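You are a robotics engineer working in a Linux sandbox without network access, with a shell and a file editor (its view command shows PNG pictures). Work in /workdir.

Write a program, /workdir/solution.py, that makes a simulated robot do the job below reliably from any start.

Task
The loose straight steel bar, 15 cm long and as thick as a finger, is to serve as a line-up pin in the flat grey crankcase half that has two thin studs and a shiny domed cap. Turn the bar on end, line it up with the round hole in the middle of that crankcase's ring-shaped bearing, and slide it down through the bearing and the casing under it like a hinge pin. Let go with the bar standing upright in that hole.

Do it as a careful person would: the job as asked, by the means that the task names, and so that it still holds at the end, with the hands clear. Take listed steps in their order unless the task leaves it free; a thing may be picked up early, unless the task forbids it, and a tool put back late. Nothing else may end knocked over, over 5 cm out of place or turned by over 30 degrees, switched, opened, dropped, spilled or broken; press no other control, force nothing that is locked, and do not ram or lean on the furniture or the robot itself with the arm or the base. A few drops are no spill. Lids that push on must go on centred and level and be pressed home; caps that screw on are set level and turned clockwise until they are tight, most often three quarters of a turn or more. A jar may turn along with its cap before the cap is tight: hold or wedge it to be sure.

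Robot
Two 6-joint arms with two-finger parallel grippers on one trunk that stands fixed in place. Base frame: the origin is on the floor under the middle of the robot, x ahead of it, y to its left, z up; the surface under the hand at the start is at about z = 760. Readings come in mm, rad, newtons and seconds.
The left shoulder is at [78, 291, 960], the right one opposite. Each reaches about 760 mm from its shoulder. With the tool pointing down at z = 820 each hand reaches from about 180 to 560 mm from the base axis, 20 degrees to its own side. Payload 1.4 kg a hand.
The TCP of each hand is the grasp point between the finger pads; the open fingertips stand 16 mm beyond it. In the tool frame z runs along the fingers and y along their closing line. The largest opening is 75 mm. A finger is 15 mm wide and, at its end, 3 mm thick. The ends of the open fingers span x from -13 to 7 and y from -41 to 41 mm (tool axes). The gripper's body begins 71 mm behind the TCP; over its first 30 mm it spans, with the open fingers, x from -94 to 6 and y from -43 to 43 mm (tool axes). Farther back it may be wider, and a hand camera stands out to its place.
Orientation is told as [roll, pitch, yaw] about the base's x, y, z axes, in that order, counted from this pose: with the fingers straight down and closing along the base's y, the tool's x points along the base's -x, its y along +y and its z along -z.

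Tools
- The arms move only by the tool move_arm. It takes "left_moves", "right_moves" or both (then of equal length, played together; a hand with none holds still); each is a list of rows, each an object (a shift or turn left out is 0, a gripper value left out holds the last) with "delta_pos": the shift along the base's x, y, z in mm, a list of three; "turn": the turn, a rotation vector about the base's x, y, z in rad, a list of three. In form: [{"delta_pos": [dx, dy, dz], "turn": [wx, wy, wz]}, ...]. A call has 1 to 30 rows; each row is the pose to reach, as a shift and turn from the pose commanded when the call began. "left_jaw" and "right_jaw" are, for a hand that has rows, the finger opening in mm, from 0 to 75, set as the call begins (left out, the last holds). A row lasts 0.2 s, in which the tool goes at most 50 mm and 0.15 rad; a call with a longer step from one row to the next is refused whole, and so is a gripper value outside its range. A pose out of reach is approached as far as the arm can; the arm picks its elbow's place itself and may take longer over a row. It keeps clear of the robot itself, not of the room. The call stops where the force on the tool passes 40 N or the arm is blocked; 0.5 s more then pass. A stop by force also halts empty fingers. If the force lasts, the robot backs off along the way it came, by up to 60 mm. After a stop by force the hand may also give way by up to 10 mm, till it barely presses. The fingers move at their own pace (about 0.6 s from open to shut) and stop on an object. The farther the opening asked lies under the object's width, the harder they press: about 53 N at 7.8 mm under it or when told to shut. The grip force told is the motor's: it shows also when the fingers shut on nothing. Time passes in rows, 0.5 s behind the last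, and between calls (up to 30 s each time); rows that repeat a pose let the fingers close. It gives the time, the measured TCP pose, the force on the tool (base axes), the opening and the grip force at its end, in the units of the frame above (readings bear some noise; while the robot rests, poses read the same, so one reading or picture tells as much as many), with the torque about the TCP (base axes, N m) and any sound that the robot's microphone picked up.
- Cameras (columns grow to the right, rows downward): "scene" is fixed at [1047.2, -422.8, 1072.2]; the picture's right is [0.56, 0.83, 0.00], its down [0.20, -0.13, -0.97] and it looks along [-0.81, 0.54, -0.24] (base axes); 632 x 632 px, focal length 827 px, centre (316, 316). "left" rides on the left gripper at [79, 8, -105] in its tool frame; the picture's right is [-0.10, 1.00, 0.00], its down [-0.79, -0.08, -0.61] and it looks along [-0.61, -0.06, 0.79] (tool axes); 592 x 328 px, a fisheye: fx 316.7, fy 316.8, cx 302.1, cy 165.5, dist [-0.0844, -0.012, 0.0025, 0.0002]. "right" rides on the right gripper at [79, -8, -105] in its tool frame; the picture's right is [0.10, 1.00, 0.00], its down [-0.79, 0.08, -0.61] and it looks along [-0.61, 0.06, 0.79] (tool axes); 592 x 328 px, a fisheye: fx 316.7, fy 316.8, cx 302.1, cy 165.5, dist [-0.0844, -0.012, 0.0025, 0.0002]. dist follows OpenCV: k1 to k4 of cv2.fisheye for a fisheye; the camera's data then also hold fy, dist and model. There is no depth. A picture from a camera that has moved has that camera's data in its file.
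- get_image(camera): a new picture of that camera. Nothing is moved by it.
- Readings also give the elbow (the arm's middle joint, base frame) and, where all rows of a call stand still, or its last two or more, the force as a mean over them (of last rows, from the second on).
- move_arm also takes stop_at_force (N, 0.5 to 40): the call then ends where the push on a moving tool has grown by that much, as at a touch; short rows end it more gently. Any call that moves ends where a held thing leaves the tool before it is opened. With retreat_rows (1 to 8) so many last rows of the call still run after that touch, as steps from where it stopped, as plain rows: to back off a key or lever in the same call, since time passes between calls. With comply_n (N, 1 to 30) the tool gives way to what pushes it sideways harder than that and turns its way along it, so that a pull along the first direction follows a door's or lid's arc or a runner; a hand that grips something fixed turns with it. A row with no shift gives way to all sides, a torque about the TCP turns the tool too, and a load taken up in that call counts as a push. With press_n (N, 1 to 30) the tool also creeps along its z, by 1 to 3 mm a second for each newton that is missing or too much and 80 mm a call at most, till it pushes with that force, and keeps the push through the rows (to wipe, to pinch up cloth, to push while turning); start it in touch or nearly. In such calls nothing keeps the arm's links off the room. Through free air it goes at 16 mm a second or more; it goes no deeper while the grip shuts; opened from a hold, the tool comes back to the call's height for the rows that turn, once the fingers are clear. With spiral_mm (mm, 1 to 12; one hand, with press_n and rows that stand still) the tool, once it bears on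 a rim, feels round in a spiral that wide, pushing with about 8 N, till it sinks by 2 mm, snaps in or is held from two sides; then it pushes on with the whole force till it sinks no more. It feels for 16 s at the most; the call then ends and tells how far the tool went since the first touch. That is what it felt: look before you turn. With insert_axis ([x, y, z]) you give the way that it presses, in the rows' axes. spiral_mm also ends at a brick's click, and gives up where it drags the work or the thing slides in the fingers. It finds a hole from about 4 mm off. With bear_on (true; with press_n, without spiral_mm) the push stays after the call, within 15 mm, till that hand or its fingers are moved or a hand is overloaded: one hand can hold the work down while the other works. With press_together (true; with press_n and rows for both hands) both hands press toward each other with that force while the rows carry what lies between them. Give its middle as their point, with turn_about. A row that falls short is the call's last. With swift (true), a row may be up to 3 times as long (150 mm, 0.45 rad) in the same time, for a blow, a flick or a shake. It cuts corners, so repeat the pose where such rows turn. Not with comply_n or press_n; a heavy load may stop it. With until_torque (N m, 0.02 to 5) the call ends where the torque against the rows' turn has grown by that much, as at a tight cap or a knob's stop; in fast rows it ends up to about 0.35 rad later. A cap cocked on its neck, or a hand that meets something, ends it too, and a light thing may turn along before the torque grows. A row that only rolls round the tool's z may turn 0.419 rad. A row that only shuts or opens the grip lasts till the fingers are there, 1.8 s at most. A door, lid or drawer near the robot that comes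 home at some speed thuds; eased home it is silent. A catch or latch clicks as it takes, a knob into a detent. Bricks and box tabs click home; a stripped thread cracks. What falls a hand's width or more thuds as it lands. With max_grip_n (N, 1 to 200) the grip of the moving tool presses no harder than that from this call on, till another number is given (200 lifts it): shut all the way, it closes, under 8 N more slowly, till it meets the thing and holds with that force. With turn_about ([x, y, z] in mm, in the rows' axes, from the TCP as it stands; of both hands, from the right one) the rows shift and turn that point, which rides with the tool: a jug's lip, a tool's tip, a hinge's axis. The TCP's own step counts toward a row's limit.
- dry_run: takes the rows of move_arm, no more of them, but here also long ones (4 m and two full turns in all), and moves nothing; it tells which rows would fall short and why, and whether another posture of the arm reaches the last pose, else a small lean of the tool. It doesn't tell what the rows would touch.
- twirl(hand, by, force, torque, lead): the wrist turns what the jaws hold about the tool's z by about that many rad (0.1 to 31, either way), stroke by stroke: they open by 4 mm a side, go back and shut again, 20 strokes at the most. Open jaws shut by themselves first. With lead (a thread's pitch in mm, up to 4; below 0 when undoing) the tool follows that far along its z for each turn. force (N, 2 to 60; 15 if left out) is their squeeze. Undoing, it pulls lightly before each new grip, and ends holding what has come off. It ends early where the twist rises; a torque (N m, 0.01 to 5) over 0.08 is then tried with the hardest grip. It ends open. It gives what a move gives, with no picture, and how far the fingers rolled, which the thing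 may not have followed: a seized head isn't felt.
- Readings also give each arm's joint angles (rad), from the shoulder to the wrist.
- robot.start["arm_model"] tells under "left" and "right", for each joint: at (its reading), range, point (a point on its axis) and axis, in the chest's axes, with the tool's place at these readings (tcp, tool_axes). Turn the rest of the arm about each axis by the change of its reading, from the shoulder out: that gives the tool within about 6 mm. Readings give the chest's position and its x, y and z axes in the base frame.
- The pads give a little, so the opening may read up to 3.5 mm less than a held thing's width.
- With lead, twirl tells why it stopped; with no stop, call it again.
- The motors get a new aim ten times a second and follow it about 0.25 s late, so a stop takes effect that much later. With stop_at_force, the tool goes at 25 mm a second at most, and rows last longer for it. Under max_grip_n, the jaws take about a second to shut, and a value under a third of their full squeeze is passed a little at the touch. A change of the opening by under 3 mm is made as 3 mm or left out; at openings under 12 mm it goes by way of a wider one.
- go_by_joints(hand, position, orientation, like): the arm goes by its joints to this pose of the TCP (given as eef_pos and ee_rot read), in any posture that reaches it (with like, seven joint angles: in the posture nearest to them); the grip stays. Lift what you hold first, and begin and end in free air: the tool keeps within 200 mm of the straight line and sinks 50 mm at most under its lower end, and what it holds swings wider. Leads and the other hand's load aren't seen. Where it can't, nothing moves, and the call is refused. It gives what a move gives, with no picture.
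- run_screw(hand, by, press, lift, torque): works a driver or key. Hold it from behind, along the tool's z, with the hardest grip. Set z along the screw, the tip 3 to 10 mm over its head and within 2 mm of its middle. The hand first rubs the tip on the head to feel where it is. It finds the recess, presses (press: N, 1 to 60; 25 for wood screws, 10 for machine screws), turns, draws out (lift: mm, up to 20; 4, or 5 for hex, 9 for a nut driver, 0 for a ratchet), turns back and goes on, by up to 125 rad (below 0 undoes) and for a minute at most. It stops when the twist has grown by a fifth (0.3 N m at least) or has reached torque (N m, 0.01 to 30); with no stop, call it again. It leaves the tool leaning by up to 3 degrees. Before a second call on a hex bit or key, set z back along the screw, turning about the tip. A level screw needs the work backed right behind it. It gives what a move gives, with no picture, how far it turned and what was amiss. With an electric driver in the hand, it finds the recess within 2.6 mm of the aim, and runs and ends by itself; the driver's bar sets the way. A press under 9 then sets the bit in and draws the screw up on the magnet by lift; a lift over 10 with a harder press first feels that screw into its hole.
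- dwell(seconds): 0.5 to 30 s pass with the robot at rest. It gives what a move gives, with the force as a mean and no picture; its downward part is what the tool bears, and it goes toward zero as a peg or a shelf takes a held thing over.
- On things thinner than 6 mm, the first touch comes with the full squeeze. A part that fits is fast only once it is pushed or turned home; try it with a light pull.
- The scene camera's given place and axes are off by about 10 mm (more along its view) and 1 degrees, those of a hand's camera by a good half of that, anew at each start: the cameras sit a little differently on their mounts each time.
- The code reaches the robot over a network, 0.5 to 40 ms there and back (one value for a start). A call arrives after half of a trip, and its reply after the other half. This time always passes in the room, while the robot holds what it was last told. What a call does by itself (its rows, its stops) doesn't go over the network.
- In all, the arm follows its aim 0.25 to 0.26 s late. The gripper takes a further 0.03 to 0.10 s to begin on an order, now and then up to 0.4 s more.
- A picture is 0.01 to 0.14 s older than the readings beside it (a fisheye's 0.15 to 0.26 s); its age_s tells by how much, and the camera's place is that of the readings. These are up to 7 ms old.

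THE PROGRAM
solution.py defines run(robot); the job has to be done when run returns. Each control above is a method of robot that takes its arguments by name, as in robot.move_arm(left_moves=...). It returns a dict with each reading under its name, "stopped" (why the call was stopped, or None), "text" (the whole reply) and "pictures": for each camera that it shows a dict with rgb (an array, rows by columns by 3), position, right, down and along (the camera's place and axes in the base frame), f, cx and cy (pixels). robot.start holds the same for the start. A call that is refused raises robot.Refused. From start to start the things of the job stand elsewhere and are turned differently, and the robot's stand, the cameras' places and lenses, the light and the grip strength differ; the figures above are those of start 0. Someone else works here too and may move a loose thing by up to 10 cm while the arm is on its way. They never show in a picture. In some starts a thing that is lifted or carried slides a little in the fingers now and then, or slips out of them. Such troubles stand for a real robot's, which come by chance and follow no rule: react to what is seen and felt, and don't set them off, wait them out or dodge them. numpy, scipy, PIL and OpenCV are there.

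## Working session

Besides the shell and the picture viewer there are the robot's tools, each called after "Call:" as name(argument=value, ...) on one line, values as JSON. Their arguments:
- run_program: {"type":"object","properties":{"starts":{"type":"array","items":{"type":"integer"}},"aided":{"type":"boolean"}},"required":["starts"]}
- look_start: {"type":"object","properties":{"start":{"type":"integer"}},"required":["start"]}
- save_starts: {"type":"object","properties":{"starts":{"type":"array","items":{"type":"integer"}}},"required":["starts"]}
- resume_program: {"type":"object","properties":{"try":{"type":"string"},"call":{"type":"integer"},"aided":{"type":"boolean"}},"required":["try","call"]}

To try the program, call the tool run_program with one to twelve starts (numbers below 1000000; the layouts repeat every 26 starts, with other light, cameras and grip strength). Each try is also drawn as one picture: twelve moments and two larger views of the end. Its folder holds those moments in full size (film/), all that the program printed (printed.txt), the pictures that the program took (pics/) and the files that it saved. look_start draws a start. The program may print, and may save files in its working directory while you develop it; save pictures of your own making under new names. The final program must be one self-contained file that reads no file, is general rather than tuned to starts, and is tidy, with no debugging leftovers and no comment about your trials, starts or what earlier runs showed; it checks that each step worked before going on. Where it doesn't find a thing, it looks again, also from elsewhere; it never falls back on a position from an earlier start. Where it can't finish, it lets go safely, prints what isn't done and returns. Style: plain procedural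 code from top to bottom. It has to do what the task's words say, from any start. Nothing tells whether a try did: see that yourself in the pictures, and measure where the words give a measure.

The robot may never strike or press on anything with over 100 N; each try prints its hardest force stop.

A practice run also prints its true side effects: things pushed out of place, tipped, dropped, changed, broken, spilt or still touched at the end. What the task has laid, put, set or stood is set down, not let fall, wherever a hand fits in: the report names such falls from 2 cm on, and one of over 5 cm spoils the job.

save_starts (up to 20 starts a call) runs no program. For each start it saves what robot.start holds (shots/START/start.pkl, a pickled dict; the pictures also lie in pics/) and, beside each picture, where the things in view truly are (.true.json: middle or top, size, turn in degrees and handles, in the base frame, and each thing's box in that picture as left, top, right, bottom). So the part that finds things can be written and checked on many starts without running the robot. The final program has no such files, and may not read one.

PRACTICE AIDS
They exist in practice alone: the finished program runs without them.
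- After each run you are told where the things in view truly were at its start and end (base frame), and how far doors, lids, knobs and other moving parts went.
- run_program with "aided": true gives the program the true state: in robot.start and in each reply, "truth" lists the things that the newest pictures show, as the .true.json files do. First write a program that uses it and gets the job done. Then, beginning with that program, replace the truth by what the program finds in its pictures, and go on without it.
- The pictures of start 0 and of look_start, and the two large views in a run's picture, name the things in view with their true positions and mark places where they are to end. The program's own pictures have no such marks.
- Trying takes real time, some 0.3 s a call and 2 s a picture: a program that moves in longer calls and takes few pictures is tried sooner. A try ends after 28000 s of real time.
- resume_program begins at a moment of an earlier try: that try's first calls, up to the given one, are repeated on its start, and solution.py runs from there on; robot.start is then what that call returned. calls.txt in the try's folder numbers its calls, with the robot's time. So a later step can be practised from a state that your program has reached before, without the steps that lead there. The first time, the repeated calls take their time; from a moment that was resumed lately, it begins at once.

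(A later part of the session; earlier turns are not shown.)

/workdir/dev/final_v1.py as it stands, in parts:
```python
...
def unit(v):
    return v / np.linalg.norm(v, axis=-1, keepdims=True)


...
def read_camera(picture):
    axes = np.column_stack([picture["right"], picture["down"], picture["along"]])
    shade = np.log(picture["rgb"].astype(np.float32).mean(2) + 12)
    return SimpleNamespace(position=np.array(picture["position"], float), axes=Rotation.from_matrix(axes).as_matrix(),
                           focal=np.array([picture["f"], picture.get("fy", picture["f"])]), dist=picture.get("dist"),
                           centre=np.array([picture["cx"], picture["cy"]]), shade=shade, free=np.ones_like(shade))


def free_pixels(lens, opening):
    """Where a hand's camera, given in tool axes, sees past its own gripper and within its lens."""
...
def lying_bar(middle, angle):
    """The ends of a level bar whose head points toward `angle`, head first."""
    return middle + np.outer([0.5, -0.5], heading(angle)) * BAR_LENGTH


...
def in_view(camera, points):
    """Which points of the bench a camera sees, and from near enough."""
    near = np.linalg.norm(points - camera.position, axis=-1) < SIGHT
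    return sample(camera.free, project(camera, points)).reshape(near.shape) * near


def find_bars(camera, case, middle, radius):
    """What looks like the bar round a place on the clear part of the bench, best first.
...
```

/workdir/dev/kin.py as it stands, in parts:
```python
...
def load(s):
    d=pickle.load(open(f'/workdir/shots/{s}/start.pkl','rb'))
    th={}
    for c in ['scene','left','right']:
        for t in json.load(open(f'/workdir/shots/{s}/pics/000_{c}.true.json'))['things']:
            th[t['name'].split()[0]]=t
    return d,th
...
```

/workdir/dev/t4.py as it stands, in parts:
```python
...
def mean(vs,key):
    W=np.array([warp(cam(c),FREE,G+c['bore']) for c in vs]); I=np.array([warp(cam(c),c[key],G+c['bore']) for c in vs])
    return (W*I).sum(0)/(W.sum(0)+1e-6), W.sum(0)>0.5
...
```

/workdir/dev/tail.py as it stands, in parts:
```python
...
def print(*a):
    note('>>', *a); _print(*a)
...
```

Call:
run_program(starts=[220,221,222,223,224,225,226,227,228,229,230,231])

```text
start 220: the program ran to its end; ended at 109 s after 61 calls; force stops 0; side effects: none; picture: runs/025_start220/film.png
truly, at the start (base frame, mm): extension bar middle [349.0, 73.0, 769.0], turned 65.0 degrees; stator seat on the outer side of the flywheel side top [657.0, -57.0, 777.0], turned -90.0 degrees; domed hub cap middle [652.0, -162.0, 798.0], turned -90.0 degrees; gear cluster middle [680.0, 200.0, 805.0], turned -90.0 degrees; flywheel side crankcase middle [630.0, -100.0, 789.0], turned -90.0 degrees; steel strap middle [727.0, -169.0, 819.0], turned -45.0 degrees
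truly, at the end (base frame, mm): extension bar middle [658.0, -59.0, 835.0], turned 153.0 degrees; stator seat on the outer side of the flywheel side top [657.0, -57.0, 777.0], turned -90.0 degrees; spark plug middle [400.0, 700.0, 810.0], turned -70.0 degrees; cylinder head middle [400.0, 700.0, 782.0], turned -70.0 degrees; domed hub cap middle [652.0, -162.0, 798.0], turned -90.0 degrees; gear cluster middle [680.0, 200.0, 805.0], turned -90.0 degrees
truly, parts that move: selector wheel turns from -36 (shut) to 36 (open) degrees: 0 at the start, 0 to 0 on the way, 0 at the end; lever roller turns from 0 (shut) to 360 (open) degrees: 0.1 at the start, 0.1 to 0.1 on the way, 0.1 at the end; roller lever turns from 0 (shut) to 18 (open) degrees: 0.1 at the start, 0.1 to 0.1 on the way, 0.1 at the end
Over the bore: 25.2 mm off its middle, leaning 4.0 degrees.
Over the bore: 3.4 mm off its middle, leaning 0.2 degrees.
Let go: 4.6 mm off the bore's middle, leaning 1.3 degrees.
Done: the bar stands upright in the bore.

start 221: the program ran to its end; ended at 150 s after 92 calls; force stops 0; side effects: none; picture: runs/025_start221/film.png
truly, at the start (base frame, mm): extension bar middle [429.0, 29.0, 769.0], turned -100.0 degrees; domed hub cap middle [652.0, -162.0, 798.0], turned -90.0 degrees; flywheel side crankcase middle [630.0, -100.0, 789.0], turned -90.0 degrees; steel strap middle [727.0, -169.0, 819.0], turned -45.0 degrees; gear cluster middle [680.0, 200.0, 805.0], turned -90.0 degrees
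truly, at the end (base frame, mm): extension bar middle [658.0, -57.0, 835.0], turned -155.0 degrees; stator seat on the outer side of the flywheel side top [657.0, -57.0, 777.0], turned -90.0 degrees; domed hub cap middle [652.0, -162.0, 798.0], turned -90.0 degrees; gear cluster middle [680.0, 200.0, 805.0], turned -90.0 degrees
truly, parts that move: selector wheel turns from -36 (shut) to 36 (open) degrees: 0 at the start, 0 to 0 on the way, 0 at the end; roller lever turns from 0 (shut) to 18 (open) degrees: 0.1 at the start, 0.1 to 0.1 on the way, 0.1 at the end
Laying the bar so that it can be taken by its thin end.
Over the bore: 10.1 mm off its middle, leaning 7.6 degrees.
Over the bore: 0.6 mm off its middle, leaning 0.2 degrees.
Let go: 4.8 mm off the bore's middle, leaning 2.5 degrees.
Done: the bar stands upright in the bore.

start 222: the program ran to its end; ended at 106 s after 59 calls; force stops 0; side effects: none; picture: runs/025_start222/film.png
truly, at the start (base frame, mm): extension bar middle [327.0, 249.0, 769.0], turned 40.0 degrees; stator seat on the outer side of the flywheel side top [607.0, -7.0, 777.0], turned -90.0 degrees; domed hub cap middle [602.0, -112.0, 798.0], turned -90.0 degrees; gear cluster middle [630.0, 250.0, 805.0], turned -90.0 degrees; flywheel side crankcase middle [580.0, -50.0, 789.0], turned -90.0 degrees; steel strap middle [677.0, -119.0, 819.0], turned -45.0 degrees
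truly, at the end (base frame, mm): extension bar middle [607.0, -8.0, 835.0], turned 157.0 degrees; stator seat on the outer side of the flywheel side top [607.0, -7.0, 777.0], turned -90.0 degrees; gear cluster middle [630.0, 250.0, 805.0], turned -90.0 degrees; domed hub cap middle [602.0, -112.0, 798.0], turned -90.0 degrees; spark plug middle [350.0, 750.0, 810.0], turned -70.0 degrees; cylinder head middle [350.0, 750.0, 782.0], turned -70.0 degrees
truly, parts that move: selector wheel turns from -36 (shut) to 36 (open) degrees: 0 at the start, 0 to 0 on the way, 0 at the end; lever roller turns from 0 (shut) to 360 (open) degrees: 0.1 at the start, 0.1 to 0.1 on the way, 0.1 at the end; roller lever turns from 0 (shut) to 18 (open) degrees: 0.1 at the start, 0.1 to 0.1 on the way, 0.1 at the end
Over the bore: 39.7 mm off its middle, leaning 9.1 degrees.
Over the bore: 2.1 mm off its middle, leaning 1.1 degrees.
Let go: 1.8 mm off the bore's middle, leaning 1.2 degrees.
Done: the bar stands upright in the bore.

start 223: the program ran to its end; ended at 160 s after 93 calls; force stops 0; side effects: none; picture: runs/025_start223/film.png
truly, at the start (base frame, mm): extension bar middle [417.0, 72.0, 769.0], turned -166.0 degrees; stator seat on the outer side of the flywheel side top [707.0, -107.0, 777.0], turned -90.0 degrees
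truly, at the end (base frame, mm): extension bar middle [710.0, -105.0, 835.0], turned 60.0 degrees; stator seat on the outer side of the flywheel side top [707.0, -107.0, 777.0], turned -90.0 degrees
truly, parts that move: selector wheel turns from -36 (shut) to 36 (open) degrees: 0 at the start, 0 to 0 on the way, 0 at the end; roller lever turns from 0 (shut) to 18 (open) degrees: 0.1 at the start, 0.1 to 0.1 on the way, 0.1 at the end
Laying the bar so that it can be taken by its thin end.
Over the bore: 11.9 mm off its middle, leaning 1.4 degrees.
Over the bore: 1.2 mm off its middle, leaning 0.2 degrees.
Let go: 2.2 mm off the bore's middle, leaning 0.0 degrees.
Done: the bar stands upright in the bore.

start 224: the program ran to its end; ended at 159 s after 96 calls; force stops 0; side effects: none; picture: runs/025_start224/film.png
truly, at the start (base frame, mm): extension bar middle [351.0, 155.0, 769.0], turned 148.0 degrees; stator seat on the outer side of the flywheel side top [657.0, -57.0, 777.0], turned -90.0 degrees; domed hub cap middle [652.0, -162.0, 798.0], turned -90.0 degrees; gear cluster middle [680.0, 200.0, 805.0], turned -90.0 degrees; flywheel side crankcase middle [630.0, -100.0, 789.0], turned -90.0 degrees; steel strap middle [727.0, -169.0, 819.0], turned -45.0 degrees
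truly, at the end (base frame, mm): extension bar middle [658.0, -56.0, 835.0], turned 156.0 degrees; stator seat on the outer side of the flywheel side top [657.0, -57.0, 777.0], turned -90.0 degrees; cylinder head middle [400.0, 700.0, 782.0], turned -70.0 degrees; domed hub cap middle [652.0, -162.0, 798.0], turned -90.0 degrees; gear cluster middle [680.0, 200.0, 805.0], turned -90.0 degrees
truly, parts that move: selector wheel turns from -36 (shut) to 36 (open) degrees: 0 at the start, 0 to 0 on the way, 0 at the end; roller lever turns from 0 (shut) to 18 (open) degrees: 0.1 at the start, 0.1 to 0.1 on the way, 0.1 at the end
Laying the bar so that it can be taken by its thin end.
Over the bore: 18.4 mm off its middle, leaning 3.6 degrees.
Over the bore: 2.1 mm off its middle, leaning 0.2 degrees.
Let go: 2.0 mm off the bore's middle, leaning 0.0 degrees.
Done: the bar stands upright in the bore.

start 225: the program ran to its end; ended at 215 s after 129 calls; force stops 0; side effects: none; picture: runs/025_start225/film.png
truly, at the start (base frame, mm): extension bar middle [538.0, 271.0, 769.0], turned 129.0 degrees; stator seat on the outer side of the flywheel side top [707.0, -7.0, 777.0], turned -90.0 degrees
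truly, at the end (base frame, mm): extension bar middle [710.0, -3.0, 835.0], turned 55.0 degrees
truly, parts that move: roller lever turns from 0 (shut) to 18 (open) degrees: 0.1 at the start, 0.1 to 0.1 on the way, 0.1 at the end; lever roller turns from 0 (shut) to 360 (open) degrees: 0.1 at the start, 0.1 to 0.1 on the way, 0.1 at the end; selector wheel turns from -36 (shut) to 36 (open) degrees: 0 at the start, 0 to 0 on the way, 0 at the end
Laying the bar so that it can be taken by its thin end.
The bar has slipped out; looking for it again.
Over the bore: 22.5 mm off its middle, leaning 3.5 degrees.
Over the bore: 4.0 mm off its middle, leaning 0.2 degrees.
Let go: 1.1 mm off the bore's middle, leaning 0.0 degrees.
Done: the bar stands upright in the bore.

start 226: the program ran to its end; ended at 200 s after 108 calls; force stops 0; side effects: none; picture: runs/025_start226/film.png
truly, at the start (base frame, mm): extension bar middle [428.0, 59.0, 769.0], turned 134.0 degrees; domed hub cap middle [702.0, -212.0, 798.0], turned -90.0 degrees; flywheel side crankcase middle [680.0, -150.0, 789.0], turned -90.0 degrees
truly, at the end (base frame, mm): extension bar middle [712.0, -109.0, 835.0], turned -68.0 degrees
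truly, parts that move: roller lever turns from 0 (shut) to 18 (open) degrees: 0.1 at the start, 0.1 to 0.1 on the way, 0.1 at the end; selector wheel turns from -36 (shut) to 36 (open) degrees: 0 at the start, 0 to 0 on the way, 0 at the end; lever roller turns from 0 (shut) to 360 (open) degrees: 0.1 at the start, 0.1 to 0.1 on the way, 0.1 at the end
The bar couldn't be picked up there; looking for it again.
Laying the bar so that it can be taken by its thin end.
Over the bore: 7.7 mm off its middle, leaning 0.8 degrees.
Over the bore: 5.4 mm off its middle, leaning 0.3 degrees.
Let go: 3.3 mm off the bore's middle, leaning 0.0 degrees.
Done: the bar stands upright in the bore.

start 227: the program ran to its end; ended at 110 s after 56 calls; force stops 0; side effects: none; picture: runs/025_start227/film.png
truly, at the start (base frame, mm): extension bar middle [305.0, 31.0, 769.0], turned 13.0 degrees; stator seat on the outer side of the flywheel side top [607.0, -107.0, 777.0], turned -90.0 degrees; domed hub cap middle [602.0, -212.0, 798.0], turned -90.0 degrees; flywheel side crankcase middle [580.0, -150.0, 789.0], turned -90.0 degrees; steel strap middle [677.0, -219.0, 819.0], turned -45.0 degrees; gear cluster middle [630.0, 150.0, 805.0], turned -90.0 degrees
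truly, at the end (base frame, mm): extension bar middle [608.0, -104.0, 835.0], turned 128.0 degrees; stator seat on the outer side of the flywheel side top [607.0, -107.0, 777.0], turned -90.0 degrees; domed hub cap middle [602.0, -212.0, 798.0], turned -90.0 degrees; gear cluster middle [630.0, 150.0, 805.0], turned -90.0 degrees; steel strap middle [677.0, -219.0, 819.0], turned -45.0 degrees; flywheel side crankcase middle [580.0, -150.0, 789.0], turned -90.0 degrees
truly, parts that move: selector wheel turns from -36 (shut) to 36 (open) degrees: 0 at the start, 0 to 0 on the way, 0 at the end; roller lever turns from 0 (shut) to 18 (open) degrees: 0.1 at the start, 0.1 to 0.1 on the way, 0.1 at the end
Over the bore: 8.6 mm off its middle, leaning 3.7 degrees.
Over the bore: 1.8 mm off its middle, leaning 0.2 degrees.
Let go: 1.3 mm off the bore's middle, leaning 0.0 degrees.
Done: the bar stands upright in the bore.

start 228: the program ran to its end; ended at 110 s after 63 calls; force stops 0; side effects: none; picture: runs/025_start228/film.png
truly, at the start (base frame, mm): extension bar middle [276.0, 89.0, 769.0], turned -98.0 degrees; stator seat on the outer side of the flywheel side top [607.0, -57.0, 777.0], turned -90.0 degrees; gear cluster middle [630.0, 200.0, 805.0], turned -90.0 degrees; domed hub cap middle [602.0, -162.0, 798.0], turned -90.0 degrees; flywheel side crankcase middle [580.0, -100.0, 789.0], turned -90.0 degrees; steel strap middle [677.0, -169.0, 819.0], turned -45.0 degrees
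truly, at the end (base frame, mm): extension bar middle [611.0, -60.0, 835.0], turned -42.0 degrees; domed hub cap middle [602.0, -162.0, 798.0], turned -90.0 degrees; gear cluster middle [630.0, 200.0, 805.0], turned -90.0 degrees; steel strap middle [677.0, -169.0, 819.0], turned -45.0 degrees
truly, parts that move: selector wheel turns from -36 (shut) to 36 (open) degrees: 0 at the start, 0 to 0 on the way, 0 at the end; roller lever turns from 0 (shut) to 18 (open) degrees: 0.1 at the start, 0.1 to 0.1 on the way, 0.1 at the end
Over the bore: 18.6 mm off its middle, leaning 2.3 degrees.
Over the bore: 2.6 mm off its middle, leaning 0.1 degrees.
Let go: 4.2 mm off the bore's middle, leaning 1.4 degrees.
Done: the bar stands upright in the bore.

start 229: the program ran to its end; ended at 160 s after 95 calls; force stops 0; side effects: none; picture: runs/025_start229/film.png
truly, at the start (base frame, mm): extension bar middle [516.0, 152.0, 769.0], turned -168.0 degrees; stator seat on the outer side of the flywheel side top [657.0, -57.0, 777.0], turned -90.0 degrees; spark plug middle [400.0, 700.0, 810.0], turned -70.0 degrees; cylinder head middle [400.0, 700.0, 782.0], turned -70.0 degrees; domed hub cap middle [652.0, -162.0, 798.0], turned -90.0 degrees; flywheel side crankcase middle [630.0, -100.0, 789.0], turned -90.0 degrees; steel strap middle [727.0, -169.0, 819.0], turned -45.0 degrees
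truly, at the end (base frame, mm): extension bar middle [660.0, -54.0, 835.0], turned 73.0 degrees; stator seat on the outer side of the flywheel side top [657.0, -57.0, 777.0], turned -90.0 degrees; spark plug middle [400.0, 700.0, 810.0], turned -70.0 degrees; cylinder head middle [400.0, 700.0, 782.0], turned -70.0 degrees; domed hub cap middle [652.0, -162.0, 798.0], turned -90.0 degrees; gear cluster middle [680.0, 200.0, 805.0], turned -90.0 degrees
truly, parts that move: roller lever turns from 0 (shut) to 18 (open) degrees: 0.1 at the start, 0.1 to 0.1 on the way, 0.1 at the end; selector wheel turns from -36 (shut) to 36 (open) degrees: 0 at the start, 0 to 0 on the way, 0 at the end; lever roller turns from 0 (shut) to 360 (open) degrees: 0.1 at the start, 0.1 to 0.1 on the way, 0.1 at the end
Laying the bar so that it can be taken by its thin end.
Over the bore: 11.9 mm off its middle, leaning 5.2 degrees.
Over the bore: 2.6 mm off its middle, leaning 0.4 degrees.
Let go: 1.1 mm off the bore's middle, leaning 0.0 degrees.
Done: the bar stands upright in the bore.

start 230: the program ran to its end; ended at 106 s after 57 calls; force stops 0; side effects: none; picture: runs/025_start230/film.png
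truly, at the start (base frame, mm): extension bar middle [370.0, -50.0, 769.0], turned 106.0 degrees; stator seat on the outer side of the flywheel side top [607.0, -57.0, 777.0], turned -90.0 degrees; domed hub cap middle [602.0, -162.0, 798.0], turned -90.0 degrees; flywheel side crankcase middle [580.0, -100.0, 789.0], turned -90.0 degrees; steel strap middle [677.0, -169.0, 819.0], turned -45.0 degrees; gear cluster middle [630.0, 200.0, 805.0], turned -90.0 degrees
truly, at the end (base frame, mm): extension bar middle [608.0, -58.0, 835.0], turned -153.0 degrees; stator seat on the outer side of the flywheel side top [607.0, -57.0, 777.0], turned -90.0 degrees; domed hub cap middle [602.0, -162.0, 798.0], turned -90.0 degrees; gear cluster middle [630.0, 200.0, 805.0], turned -90.0 degrees; steel strap middle [677.0, -169.0, 819.0], turned -45.0 degrees
truly, parts that move: selector wheel turns from -36 (shut) to 36 (open) degrees: 0 at the start, 0 to 0 on the way, 0 at the end; roller lever turns from 0 (shut) to 18 (open) degrees: 0.1 at the start, 0.1 to 0.1 on the way, 0.1 at the end; lever roller turns from 0 (shut) to 360 (open) degrees: 0.1 at the start, 0.1 to 0.1 on the way, 0.1 at the end
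Over the bore: 10.9 mm off its middle, leaning 4.2 degrees.
Over the bore: 1.6 mm off its middle, leaning 1.3 degrees.
Let go: 2.0 mm off the bore's middle, leaning 0.0 degrees.
Done: the bar stands upright in the bore.

start 231: the program ran to its end; ended at 160 s after 94 calls; force stops 0; side effects: none; picture: runs/025_start231/film.png
truly, at the start (base frame, mm): extension bar middle [577.0, 166.0, 769.0], turned 24.0 degrees; domed hub cap middle [702.0, -112.0, 798.0], turned -90.0 degrees
truly, at the end (base frame, mm): extension bar middle [711.0, -2.0, 835.0], turned 71.0 degrees; stator seat on the outer side of the flywheel side top [707.0, -7.0, 777.0], turned -90.0 degrees
truly, parts that move: roller lever turns from 0 (shut) to 18 (open) degrees: 0.1 at the start, 0.1 to 0.1 on the way, 0.1 at the end; selector wheel turns from -36 (shut) to 36 (open) degrees: 0 at the start, 0 to 0 on the way, 0 at the end
Laying the bar so that it can be taken by its thin end.
Over the bore: 18.5 mm off its middle, leaning 4.6 degrees.
Over the bore: 2.4 mm off its middle, leaning 0.3 degrees.
Let go: 3.0 mm off the bore's middle, leaning 0.0 degrees.
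Done: the bar stands upright in the bore.
```

Call:
run_program(starts=[232,233])

```text
start 232: the program ran to its end; ended at 198 s after 115 calls; force stops 0; side effects: none; picture: runs/026_start232/film.png
truly, at the start (base frame, mm): extension bar middle [311.0, 110.0, 769.0], turned -170.0 degrees; stator seat on the outer side of the flywheel side top [607.0, -7.0, 777.0], turned -90.0 degrees; domed hub cap middle [602.0, -112.0, 798.0], turned -90.0 degrees; gear cluster middle [630.0, 250.0, 805.0], turned -90.0 degrees; flywheel side crankcase middle [580.0, -50.0, 789.0], turned -90.0 degrees; steel strap middle [677.0, -119.0, 819.0], turned -45.0 degrees
truly, at the end (base frame, mm): extension bar middle [611.0, -7.0, 835.0], turned 138.0 degrees; stator seat on the outer side of the flywheel side top [607.0, -7.0, 777.0], turned -90.0 degrees; gear cluster middle [630.0, 250.0, 805.0], turned -90.0 degrees; domed hub cap middle [602.0, -112.0, 798.0], turned -90.0 degrees; spark plug middle [350.0, 750.0, 810.0], turned -70.0 degrees; cylinder head middle [350.0, 750.0, 782.0], turned -70.0 degrees
truly, parts that move: selector wheel turns from -36 (shut) to 36 (open) degrees: 0 at the start, 0 to 0 on the way, 0 at the end; lever roller turns from 0 (shut) to 360 (open) degrees: 0.1 at the start, 0.1 to 0.1 on the way, 0.1 at the end; roller lever turns from 0 (shut) to 18 (open) degrees: 0.1 at the start, 0.1 to 0.1 on the way, 0.1 at the end
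The bar couldn't be picked up there; looking for it again.
Laying the bar so that it can be taken by its thin end.
Over the bore: 14.9 mm off its middle, leaning 5.2 degrees.
Over the bore: 3.0 mm off its middle, leaning 1.5 degrees.
Let go: 5.6 mm off the bore's middle, leaning 0.8 degrees.
Done: the bar stands upright in the bore.

start 233: the program ran to its end; ended at 341 s after 167 calls; force stops 0; side effects: none; picture: runs/026_start233/film.png
truly, at the start (base frame, mm): extension bar middle [540.0, 147.0, 769.0], turned 14.0 degrees; stator seat on the outer side of the flywheel side top [657.0, -57.0, 777.0], turned -90.0 degrees; spark plug middle [400.0, 700.0, 810.0], turned -70.0 degrees; cylinder head middle [400.0, 700.0, 782.0], turned -70.0 degrees; domed hub cap middle [652.0, -162.0, 798.0], turned -90.0 degrees
truly, at the end (base frame, mm): extension bar middle [533.0, 232.0, 769.0], turned 6.0 degrees; stator seat on the outer side of the flywheel side top [657.0, -57.0, 777.0], turned -90.0 degrees; domed hub cap middle [652.0, -162.0, 798.0], turned -90.0 degrees; gear cluster middle [680.0, 200.0, 805.0], turned -90.0 degrees
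truly, parts that move: roller lever turns from 0 (shut) to 18 (open) degrees: 0.1 at the start, 0.1 to 0.1 on the way, 0.1 at the end; selector wheel turns from -36 (shut) to 36 (open) degrees: 0 at the start, 0 to 0 on the way, 0 at the end; lever roller turns from 0 (shut) to 360 (open) degrees: 0.1 at the start, 0.1 to 0.1 on the way, 0.1 at the end
The bar couldn't be picked up there; looking for it again.
The bar has slipped out; looking for it again.
Not done: the bar wasn't found on the bench.
```

```bash
cd /workdir && md5sum solution.py dev/final_v1.py && python3 - <<'P'
from PIL import Image, ImageDraw
import glob
fs=sorted(glob.glob('runs/025_start*/film.png')+glob.glob('runs/026_start*/film.png'))
W=Image.new('RGB',(300*5,300*3))
for i,f in enumerate(fs):
    im=Image.open(f).convert('RGB').crop((120,600,520,1000)).resize((300,300),Image.LANCZOS)
    ImageDraw.Draw(im).text((5,5),f.split('/')[1],fill=(255,255,0)); W.paste(im,((i%5)*300,(i//5)*300))
W.save('dev/ends.png'); print(len(fs))
P
for d in runs/024_* runs/025_* runs/026_*; do echo "$d slips $(grep -c 'slipped out' $d/printed.txt) misses $(grep -c 'picked up there' $d/printed.txt) $(tail -1 $d/printed.txt)"; done
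```

```text
47064d06c67a7cc1ad998075794cd01e  solution.py
47064d06c67a7cc1ad998075794cd01e  dev/final_v1.py
14
runs/024_start208 slips 0 misses 0 Done: the bar stands upright in the bore.
runs/024_start209 slips 2 misses 0 Done: the bar stands upright in the bore.
runs/024_start210 slips 0 misses 0 Done: the bar stands upright in the bore.
runs/024_start211 slips 0 misses 1 Done: the bar stands upright in the bore.
runs/024_start212 slips 0 misses 1 Done: the bar stands upright in the bore.
runs/024_start213 slips 1 misses 0 Done: the bar stands upright in the bore.
runs/024_start214 slips 1 misses 0 Done: the bar stands upright in the bore.
runs/024_start215 slips 0 misses 0 Done: the bar stands upright in the bore.
runs/024_start216 slips 0 misses 0 Done: the bar stands upright in the bore.
runs/024_start217 slips 0 misses 1 Done: the bar stands upright in the bore.
runs/024_start218 slips 0 misses 0 Done: the bar stands upright in the bore.
runs/024_start219 slips 0 misses 5 Done: the bar stands upright in the bore.
runs/025_start220 slips 0 misses 0 Done: the bar stands upright in the bore.
runs/025_start221 slips 0 misses 0 Done: the bar stands upright in the bore.
runs/025_start222 slips 0 misses 0 Done: the bar stands upright in the bore.
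runs/025_start223 slips 0 misses 0 Done: the bar stands upright in the bore.
runs/025_start224 slips 0 misses 0 Done: the bar stands upright in the bore.
runs/025_start225 slips 1 misses 0 Done: the bar stands upright in the bore.
runs/025_start226 slips 0 misses 1 Done: the bar stands upright in the bore.
runs/025_start227 slips 0 misses 0 Done: the bar stands upright in the bore.
runs/025_start228 slips 0 misses 0 Done: the bar stands upright in the bore.
runs/025_start229 slips 0 misses 0 Done: the bar stands upright in the bore.
runs/025_start230 slips 0 misses 0 Done: the bar stands upright in the bore.
runs/025_start231 slips 0 misses 0 Done: the bar stands upright in the bore.
runs/026_start232 slips 0 misses 1 Done: the bar stands upright in the bore.
runs/026_start233 slips 1 misses 1 Not done: the bar wasn't found on the bench.
```

View /workdir/dev/ends.png

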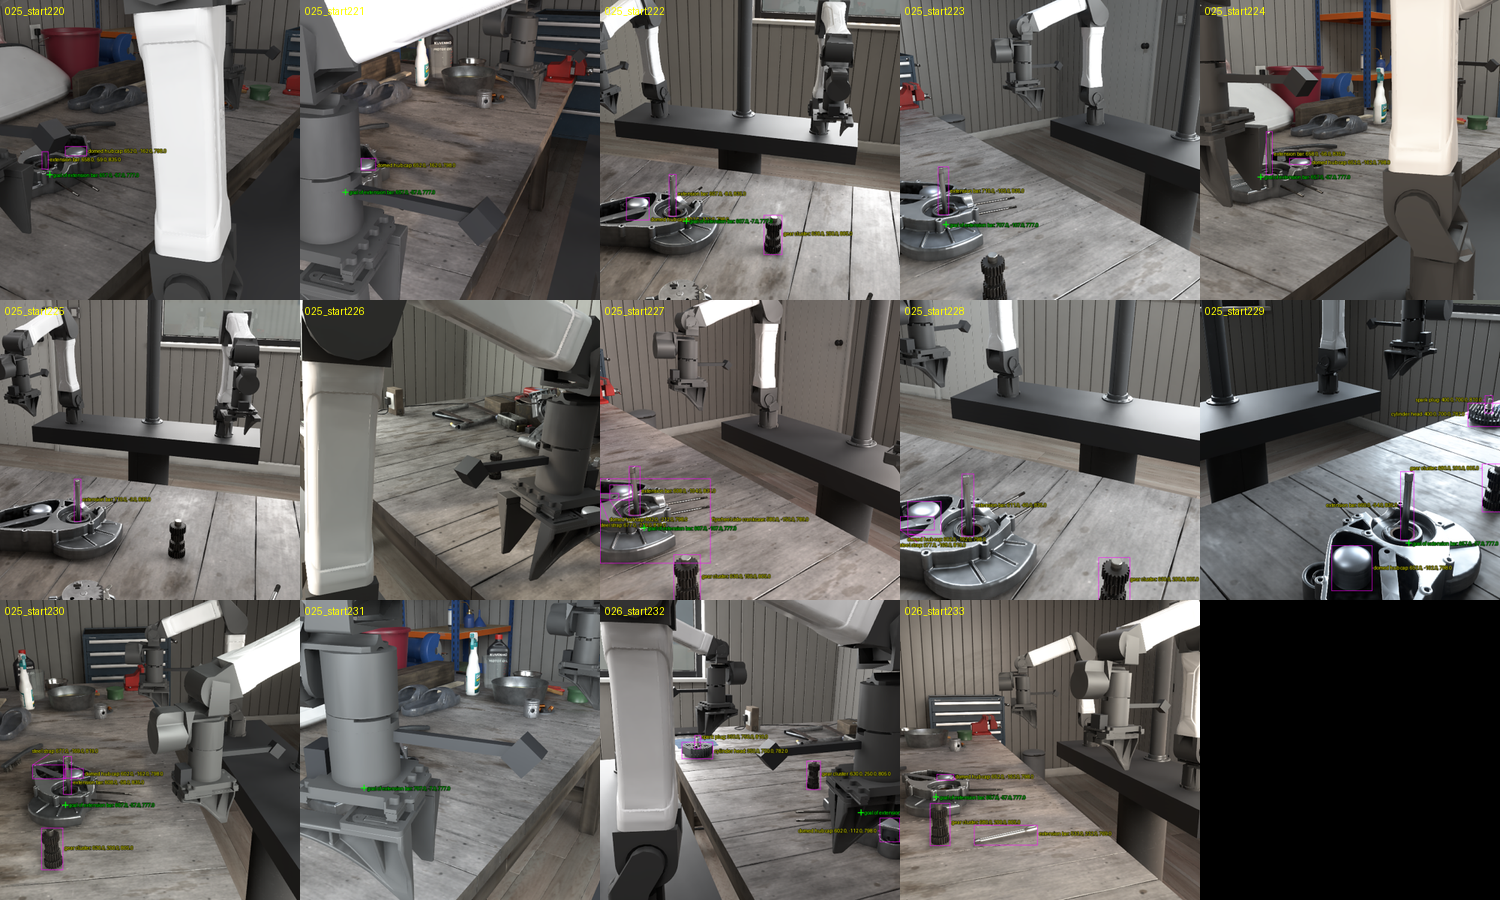

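```bash
cd /workdir && ls runs/026_start233/pics | grep png | tr '\n' ' '; python3 - <<'P'
from PIL import Image, ImageDraw
import glob
fs=sorted(glob.glob('runs/026_start233/pics/*.png'))[3:]
print(len(fs))
for j in range(0,len(fs),24):
    W=Image.new('RGB',(444*4,246*6))
    for i,f in enumerate(fs[j:j+24]):
        im=Image.open(f).convert('RGB').resize((444,246),Image.LANCZOS); ImageDraw.Draw(im).text((5,5),f.split('/')[-1],fill=(255,255,0)); W.paste(im,((i%4)*444,(i//4)*246))
    W.save(f'dev/v233_{j//24}.png')
P
```

```text
000_left.png 000_right.png 000_scene.png 004_right.png 008_left.png 011_left.png 016_left.png 034_left.png 037_left.png 039_left.png 042_left.png 044_left.png 047_left.png 051_right.png 055_left.png 059_right.png 063_left.png 067_right.png 071_left.png 073_left.png 079_left.png 082_left.png 101_left.png 103_left.png 107_right.png 109_right.png 113_left.png 115_left.png 118_left.png 120_left.png 122_left.png 126_right.png 128_right.png 131_right.png 135_left.png 137_left.png 139_left.png 143_right.png 145_right.png 149_left.png 151_left.png 153_left.png 155_left.png 158_left.png 160_left.png 162_left.png 165_left.png 168_right.png 172_left.png 175_right.png 177_right.png 180_right.png 182_right.png 185_left.png 189_right.png 191_right.png 193_right.png 195_right.png 197_right.png 201_left.png 57
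```

View /workdir/dev/v233_0.png

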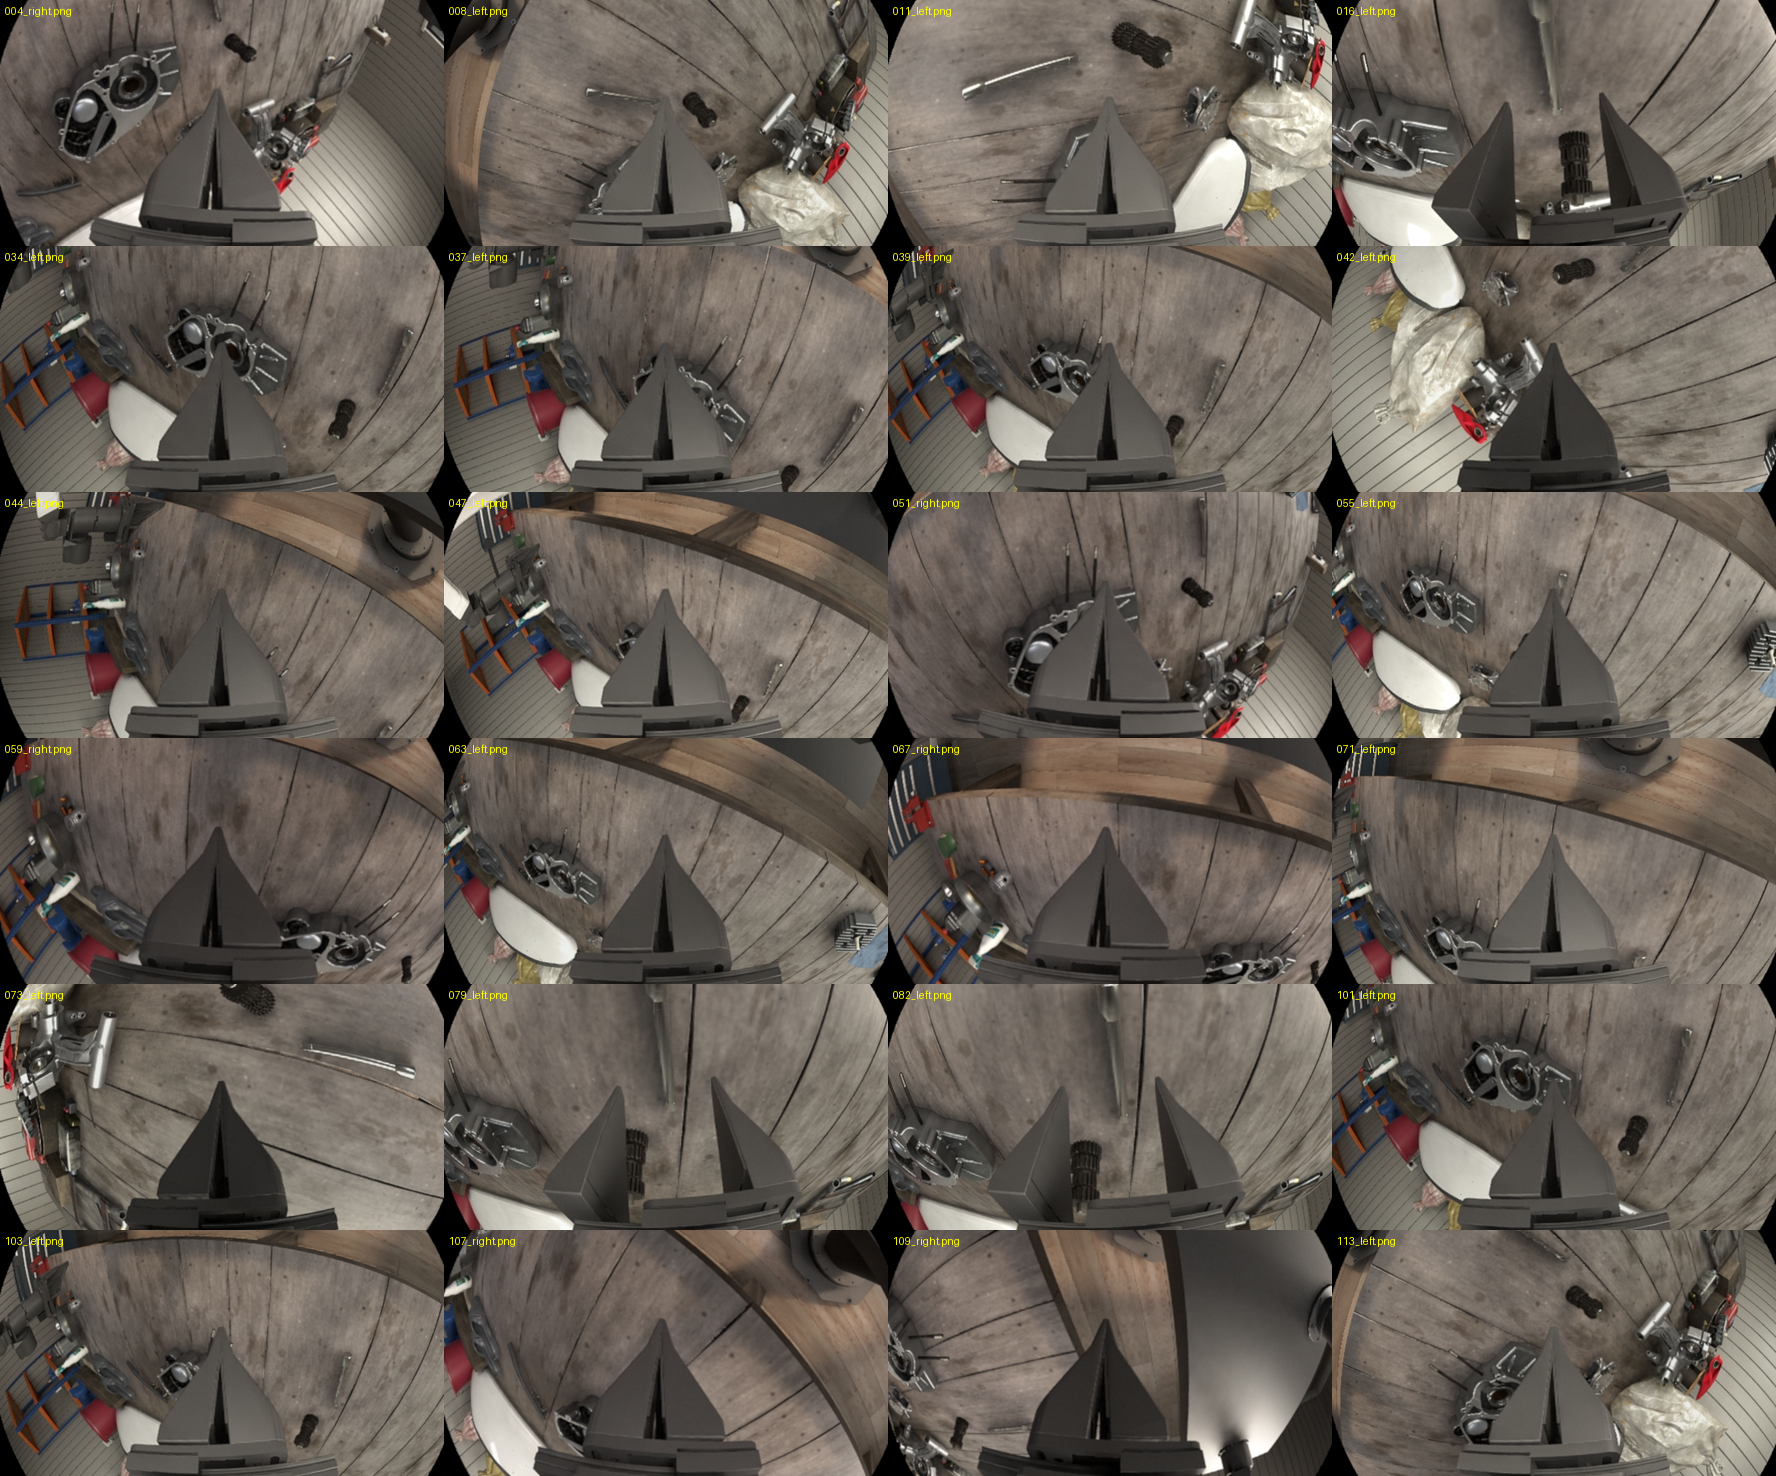

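```bash
cd /workdir && cat > dev/t51.py <<'P'
import sys, json, glob, numpy as np
import importlib.util
spec=importlib.util.spec_from_file_location('s',sys.argv[1] if len(sys.argv)>1 else '/workdir/dev/final_v1.py'); s=importlib.util.module_from_spec(spec); spec.loader.exec_module(s)
from PIL import Image
from types import SimpleNamespace as N
from multiprocessing import Pool
d='/workdir/runs/026_start233/pics/'
def cam(k):
    j=json.load(open(d+k+'.json')); j['rgb']=np.array(Image.open(d+k+'.png').convert('RGB')); return s.read_camera(j)
def lens(hand,c):
    sg=1 if hand=='left' else -1
    ax=np.column_stack([[-0.10*sg,1,0],[-0.79,-0.08*sg,-0.61],[-0.61,-0.06*sg,0.79]])
    return N(**{**vars(c),'position':np.array([79,8*sg,-105.]),'axes':s.Rotation.from_matrix(ax).as_matrix()})
case=N(bore=np.array([657,-57,760.]),yaw=0.0)
true=s.lying_bar(np.array([533,232,767.5]),np.radians(186))
def f(k):
    c=cam(k); c.free=s.free_pixels(lens(k[4:],c),0)
    vis=s.in_view(c,np.linspace(*true,15)).mean()
    v=true.mean(0)-c.position
    along=abs(s.unit(v)@s.unit(true[0]-true[1]))
    bs=s.find_bars(c,case,c.position,400)
    near=[(i,round(float(b.likeness),2),round(float(b.gain),2),round(float(b.margin),2),np.round(b.ends.mean(0))[:2].astype(int).tolist()) for i,b in enumerate(bs) if np.linalg.norm(b.ends.mean(0)-true.mean(0))<70]
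    return f"{k} cam {np.round(c.position).astype(int)} vis {vis:.2f} along {along:.2f} d {np.linalg.norm(v):.0f} top {[(round(float(b.likeness),2),np.round(b.ends.mean(0))[:2].astype(int).tolist()) for b in bs[:2]]} TRUE {near}"
ks=[x.split('/')[-1][:-4] for x in sorted(glob.glob(d+'*.png'))[7:]]
with Pool(4) as p:
    for r in p.map(f,ks): print(r)
P
nproc; OMP_NUM_THREADS=1 python3 dev/t51.py
```

```text
2
034_left cam [ 354  139 1118] vis 1.00 along 0.46 d 404 top [(0.95, [630, -11]), (0.78, [604, 253])] TRUE []
037_left cam [ 330  131 1143] vis 1.00 along 0.48 d 438 top [(0.9, [594, 250]), (0.07, [294, 132])] TRUE [(0, 0.9, 1.62, 0.01, [594, 250])]
039_left cam [ 228  214 1120] vis 1.00 along 0.65 d 467 top [(0.59, [536, 236]), (0.4, [297, 300])] TRUE [(0, 0.59, 0.34, 0.0, [536, 236])]
042_left cam [ 416  305 1122] vis 0.33 along 0.28 d 380 top [(0.78, [597, 263]), (0.41, [421, 378])] TRUE [(2, -0.0, 0.65, 0.02, [557, 232])]
044_left cam [ 265  138 1146] vis 0.29 along 0.58 d 473 top [(0.13, [306, 249]), (-0.0, [479, 269])] TRUE [(1, -0.0, 0.24, 0.01, [479, 269])]
047_left cam [  96  213 1120] vis 0.38 along 0.78 d 562 top [(1.0, [266, 177]), (0.54, [259, -84])] TRUE [(6, -0.6, 0.1, 0.01, [474, 241])]
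051_right cam [ 340 -106 1122] vis 0.93 along 0.43 d 526 top [(0.65, [520, 280]), (0.48, [603, -279])] TRUE [(0, 0.65, 0.65, 0.02, [520, 280])]
055_left cam [ 250  308 1122] vis 0.13 along 0.59 d 460 top [(0.19, [568, 371]), (0.18, [427, 263])] TRUE []
059_right cam [ 239 -301 1121] vis 0.00 along 0.50 d 704 top [(-0.06, [621, -55]), (-0.12, [265, -296])] TRUE []
063_left cam [ 136  263 1121] vis 0.00 along 0.74 d 532 top [(0.71, [272, 186]), (0.3, [368, 261])] TRUE []
067_right cam [ 129 -352 1118] vis 0.00 along 0.58 d 792 top [(0.38, [349, -136]), (0.24, [263, -260])] TRUE []
071_left cam [ 243  191 1037] vis 0.00 along 0.74 d 398 top [(0.47, [207, 76]), (0.44, [291, 171])] TRUE []
073_left cam [ 573  258 1040] vis 1.00 along 0.15 d 277 top [(2.87, [546, 243]), (0.72, [641, 263])] TRUE [(0, 2.87, 1.97, 0.32, [546, 243])]
079_left cam [433 242 919] vis 0.47 along 0.54 d 181 top [(0.77, [552, 236]), (0.64, [667, -81])] TRUE [(0, 0.77, 0.46, 0.01, [552, 236])]
082_left cam [422 237 921] vis 0.41 along 0.58 d 190 top [(1.09, [549, -48]), (0.97, [541, 235])] TRUE [(1, 0.97, 0.48, 0.11, [541, 235])]
101_left cam [ 364  200 1117] vis 1.00 along 0.44 d 389 top [(0.48, [599, 254]), (0.29, [582, -45])] TRUE [(0, 0.48, 1.86, 0.02, [599, 254]), (6, -0.27, 0.09, 0.05, [533, 227])]
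103_left cam [ 213  196 1119] vis 1.00 along 0.68 d 476 top [(1.51, [284, -66]), (0.94, [532, 222])] TRUE [(1, 0.94, 0.46, 0.01, [532, 222])]
107_right cam [ 233 -171 1014] vis 0.00 along 0.61 d 560 top [(1.04, [343, -30]), (0.41, [285, -166])] TRUE []
109_right cam [ 214 -148 1014] vis 0.00 along 0.64 d 554 top [(0.34, [437, 72]), (0.06, [265, 78])] TRUE []
113_left cam [ 344  178 1122] vis 0.73 along 0.48 d 405 top [(0.81, [293, -67]), (0.65, [624, 0])] TRUE [(4, 0.31, 0.38, 0.01, [516, 232]), (6, -0.0, 0.53, 0.02, [542, 268])]
115_left cam [ 259  291 1120] vis 0.00 along 0.59 d 450 top [(-0.21, [617, 332]), (-0.24, [222, 374])] TRUE [(4, -0.59, -0.01, 0.01, [568, 225])]
118_left cam [ 180  293 1121] vis 0.18 along 0.69 d 503 top [(-0.32, [491, 167]), (-0.4, [521, 61])] TRUE [(4, -1.0, -0.13, 0.01, [469, 240])]
120_left cam [ 152  345 1150] vis 0.00 along 0.67 d 551 top [(0.56, [281, 247]), (0.31, [457, 272])] TRUE []
122_left cam [ 166  366 1149] vis 0.00 along 0.64 d 546 top [(0.27, [367, 274]), (0.17, [291, 245])] TRUE []
126_right cam [ 185 -281 1120] vis 0.00 along 0.56 d 713 top [(0.35, [361, -144]), (0.19, [358, -30])] TRUE []
128_right cam [ 338 -180 1122] vis 0.00 along 0.41 d 578 top [(0.54, [565, -21]), (0.2, [426, -310])] TRUE []
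131_right cam [ 175 -284 1149] vis 0.00 along 0.56 d 735 top [(0.64, [363, -147]), (0.22, [537, -295])] TRUE []
135_left cam [ 431  276 1014] vis 1.00 along 0.36 d 270 top [(1.49, [532, 230]), (0.7, [603, 260])] TRUE [(0, 1.49, 0.69, 0.07, [532, 230]), (3, 0.25, 1.72, 0.02, [533, 263])]
137_left cam [ 384  309 1012] vis 1.00 along 0.47 d 296 top [(1.42, [700, 197]), (0.85, [526, 230])] TRUE [(1, 0.85, 0.36, 0.07, [526, 230]), (2, 0.58, 1.77, 0.01, [590, 262]), (3, 0.15, 1.62, 0.01, [493, 263])]
139_left cam [ 490   73 1014] vis 0.00 along 0.20 d 297 top [(1.05, [342, -137]), (0.78, [451, -20])] TRUE []
143_right cam [ 259 -130 1029] vis 0.83 along 0.59 d 524 top [(-0.07, [503, 66]), (-0.14, [216, 195])] TRUE []
145_right cam [ 289 -155 1027] vis 0.00 along 0.54 d 526 top [(0.14, [292, -200]), (-0.0, [643, -256])] TRUE []
149_left cam [ 341  343 1036] vis 1.00 along 0.52 d 349 top [(0.48, [593, 266]), (-0.12, [522, 234])] TRUE [(0, 0.48, 1.63, 0.01, [593, 266]), (1, -0.12, 0.1, 0.03, [522, 234])]
151_left cam [ 225  370 1036] vis 1.00 along 0.68 d 431 top [(1.33, [290, 260]), (0.26, [611, 378])] TRUE [(2, 0.18, 0.07, 0.01, [533, 235])]
153_left cam [ 217  345 1014] vis 0.00 along 0.73 d 416 top [(1.07, [277, 303]), (0.44, [282, 258])] TRUE []
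155_left cam [ 257  266 1013] vis 0.87 along 0.73 d 371 top [(0.65, [590, 258]), (0.53, [294, 231])] TRUE [(0, 0.65, 1.44, 0.03, [590, 258]), (2, 0.47, 0.3, 0.05, [512, 224])]
158_left cam [ 341  445 1036] vis 0.53 along 0.43 d 393 top [(0.55, [580, 276]), (0.2, [517, 244])] TRUE [(0, 0.55, 1.25, 0.01, [580, 276]), (1, 0.2, 0.17, 0.02, [517, 244]), (5, -0.95, 0.1, 0.0, [482, 258])]
160_left cam [ 218  301 1036] vis 0.51 along 0.73 d 420 top [(0.73, [287, 84]), (0.58, [285, -34])] TRUE [(3, 0.08, 0.13, 0.01, [566, 236])]
162_left cam [ 243  439 1035] vis 1.00 along 0.60 d 445 top [(0.45, [520, 242]), (0.38, [376, 388])] TRUE [(0, 0.45, 0.19, 0.02, [520, 242])]
165_left cam [ 260  359 1108] vis 0.00 along 0.57 d 454 top [(0.18, [291, 154]), (-0.16, [320, 489])] TRUE []
168_right cam [ 388 -184 1038] vis 1.00 along 0.36 d 517 top [(0.85, [569, -14]), (0.57, [625, 33])] TRUE []
172_left cam [ 214  216 1037] vis 1.00 along 0.76 d 418 top [(0.49, [521, 223]), (0.21, [283, 317])] TRUE [(0, 0.49, 0.17, 0.05, [521, 223])]
175_right cam [ 285 -285 1038] vis 0.00 along 0.47 d 634 top [(0.51, [360, -150]), (0.43, [526, -34])] TRUE []
177_right cam [ 247 -320 1037] vis 0.00 along 0.51 d 677 top [(1.32, [355, -149]), (1.07, [361, -35])] TRUE []
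180_right cam [ 273 -236 1015] vis 0.00 along 0.52 d 589 top [(1.42, [221, -206]), (0.26, [538, -25])] TRUE []
182_right cam [ 234 -327 1016] vis 0.00 along 0.52 d 681 top [(1.14, [350, -148]), (1.05, [358, -32])] TRUE []
185_left cam [ 264  -11 1000] vis 0.00 along 0.68 d 431 top [(0.02, [585, -74]), (-0.16, [683, -148])] TRUE []
189_right cam [ 329 -336 1038] vis 0.00 along 0.40 d 661 top [(0.01, [634, -107]), (0.0, [715, -170])] TRUE []
191_right cam [ 253 -260 1110] vis 0.00 along 0.50 d 662 top [(1.27, [358, -145]), (0.98, [337, -31])] TRUE []
193_right cam [ 335 -167 1041] vis 0.00 along 0.46 d 522 top [(0.8, [670, 35]), (0.62, [636, 45])] TRUE []
195_right cam [ 338  -52 1041] vis 0.20 along 0.51 d 440 top [(0.9, [646, 32]), (0.77, [569, 66])] TRUE []
197_right cam [ 328  -55 1040] vis 0.13 along 0.52 d 446 top [(0.1, [270, 21]), (0.08, [675, -10])] TRUE []
201_left cam [ 531   96 1016] vis 0.00 along 0.06 d 283 top [(1.03, [636, 39]), (1.01, [440, -19])] TRUE []
```

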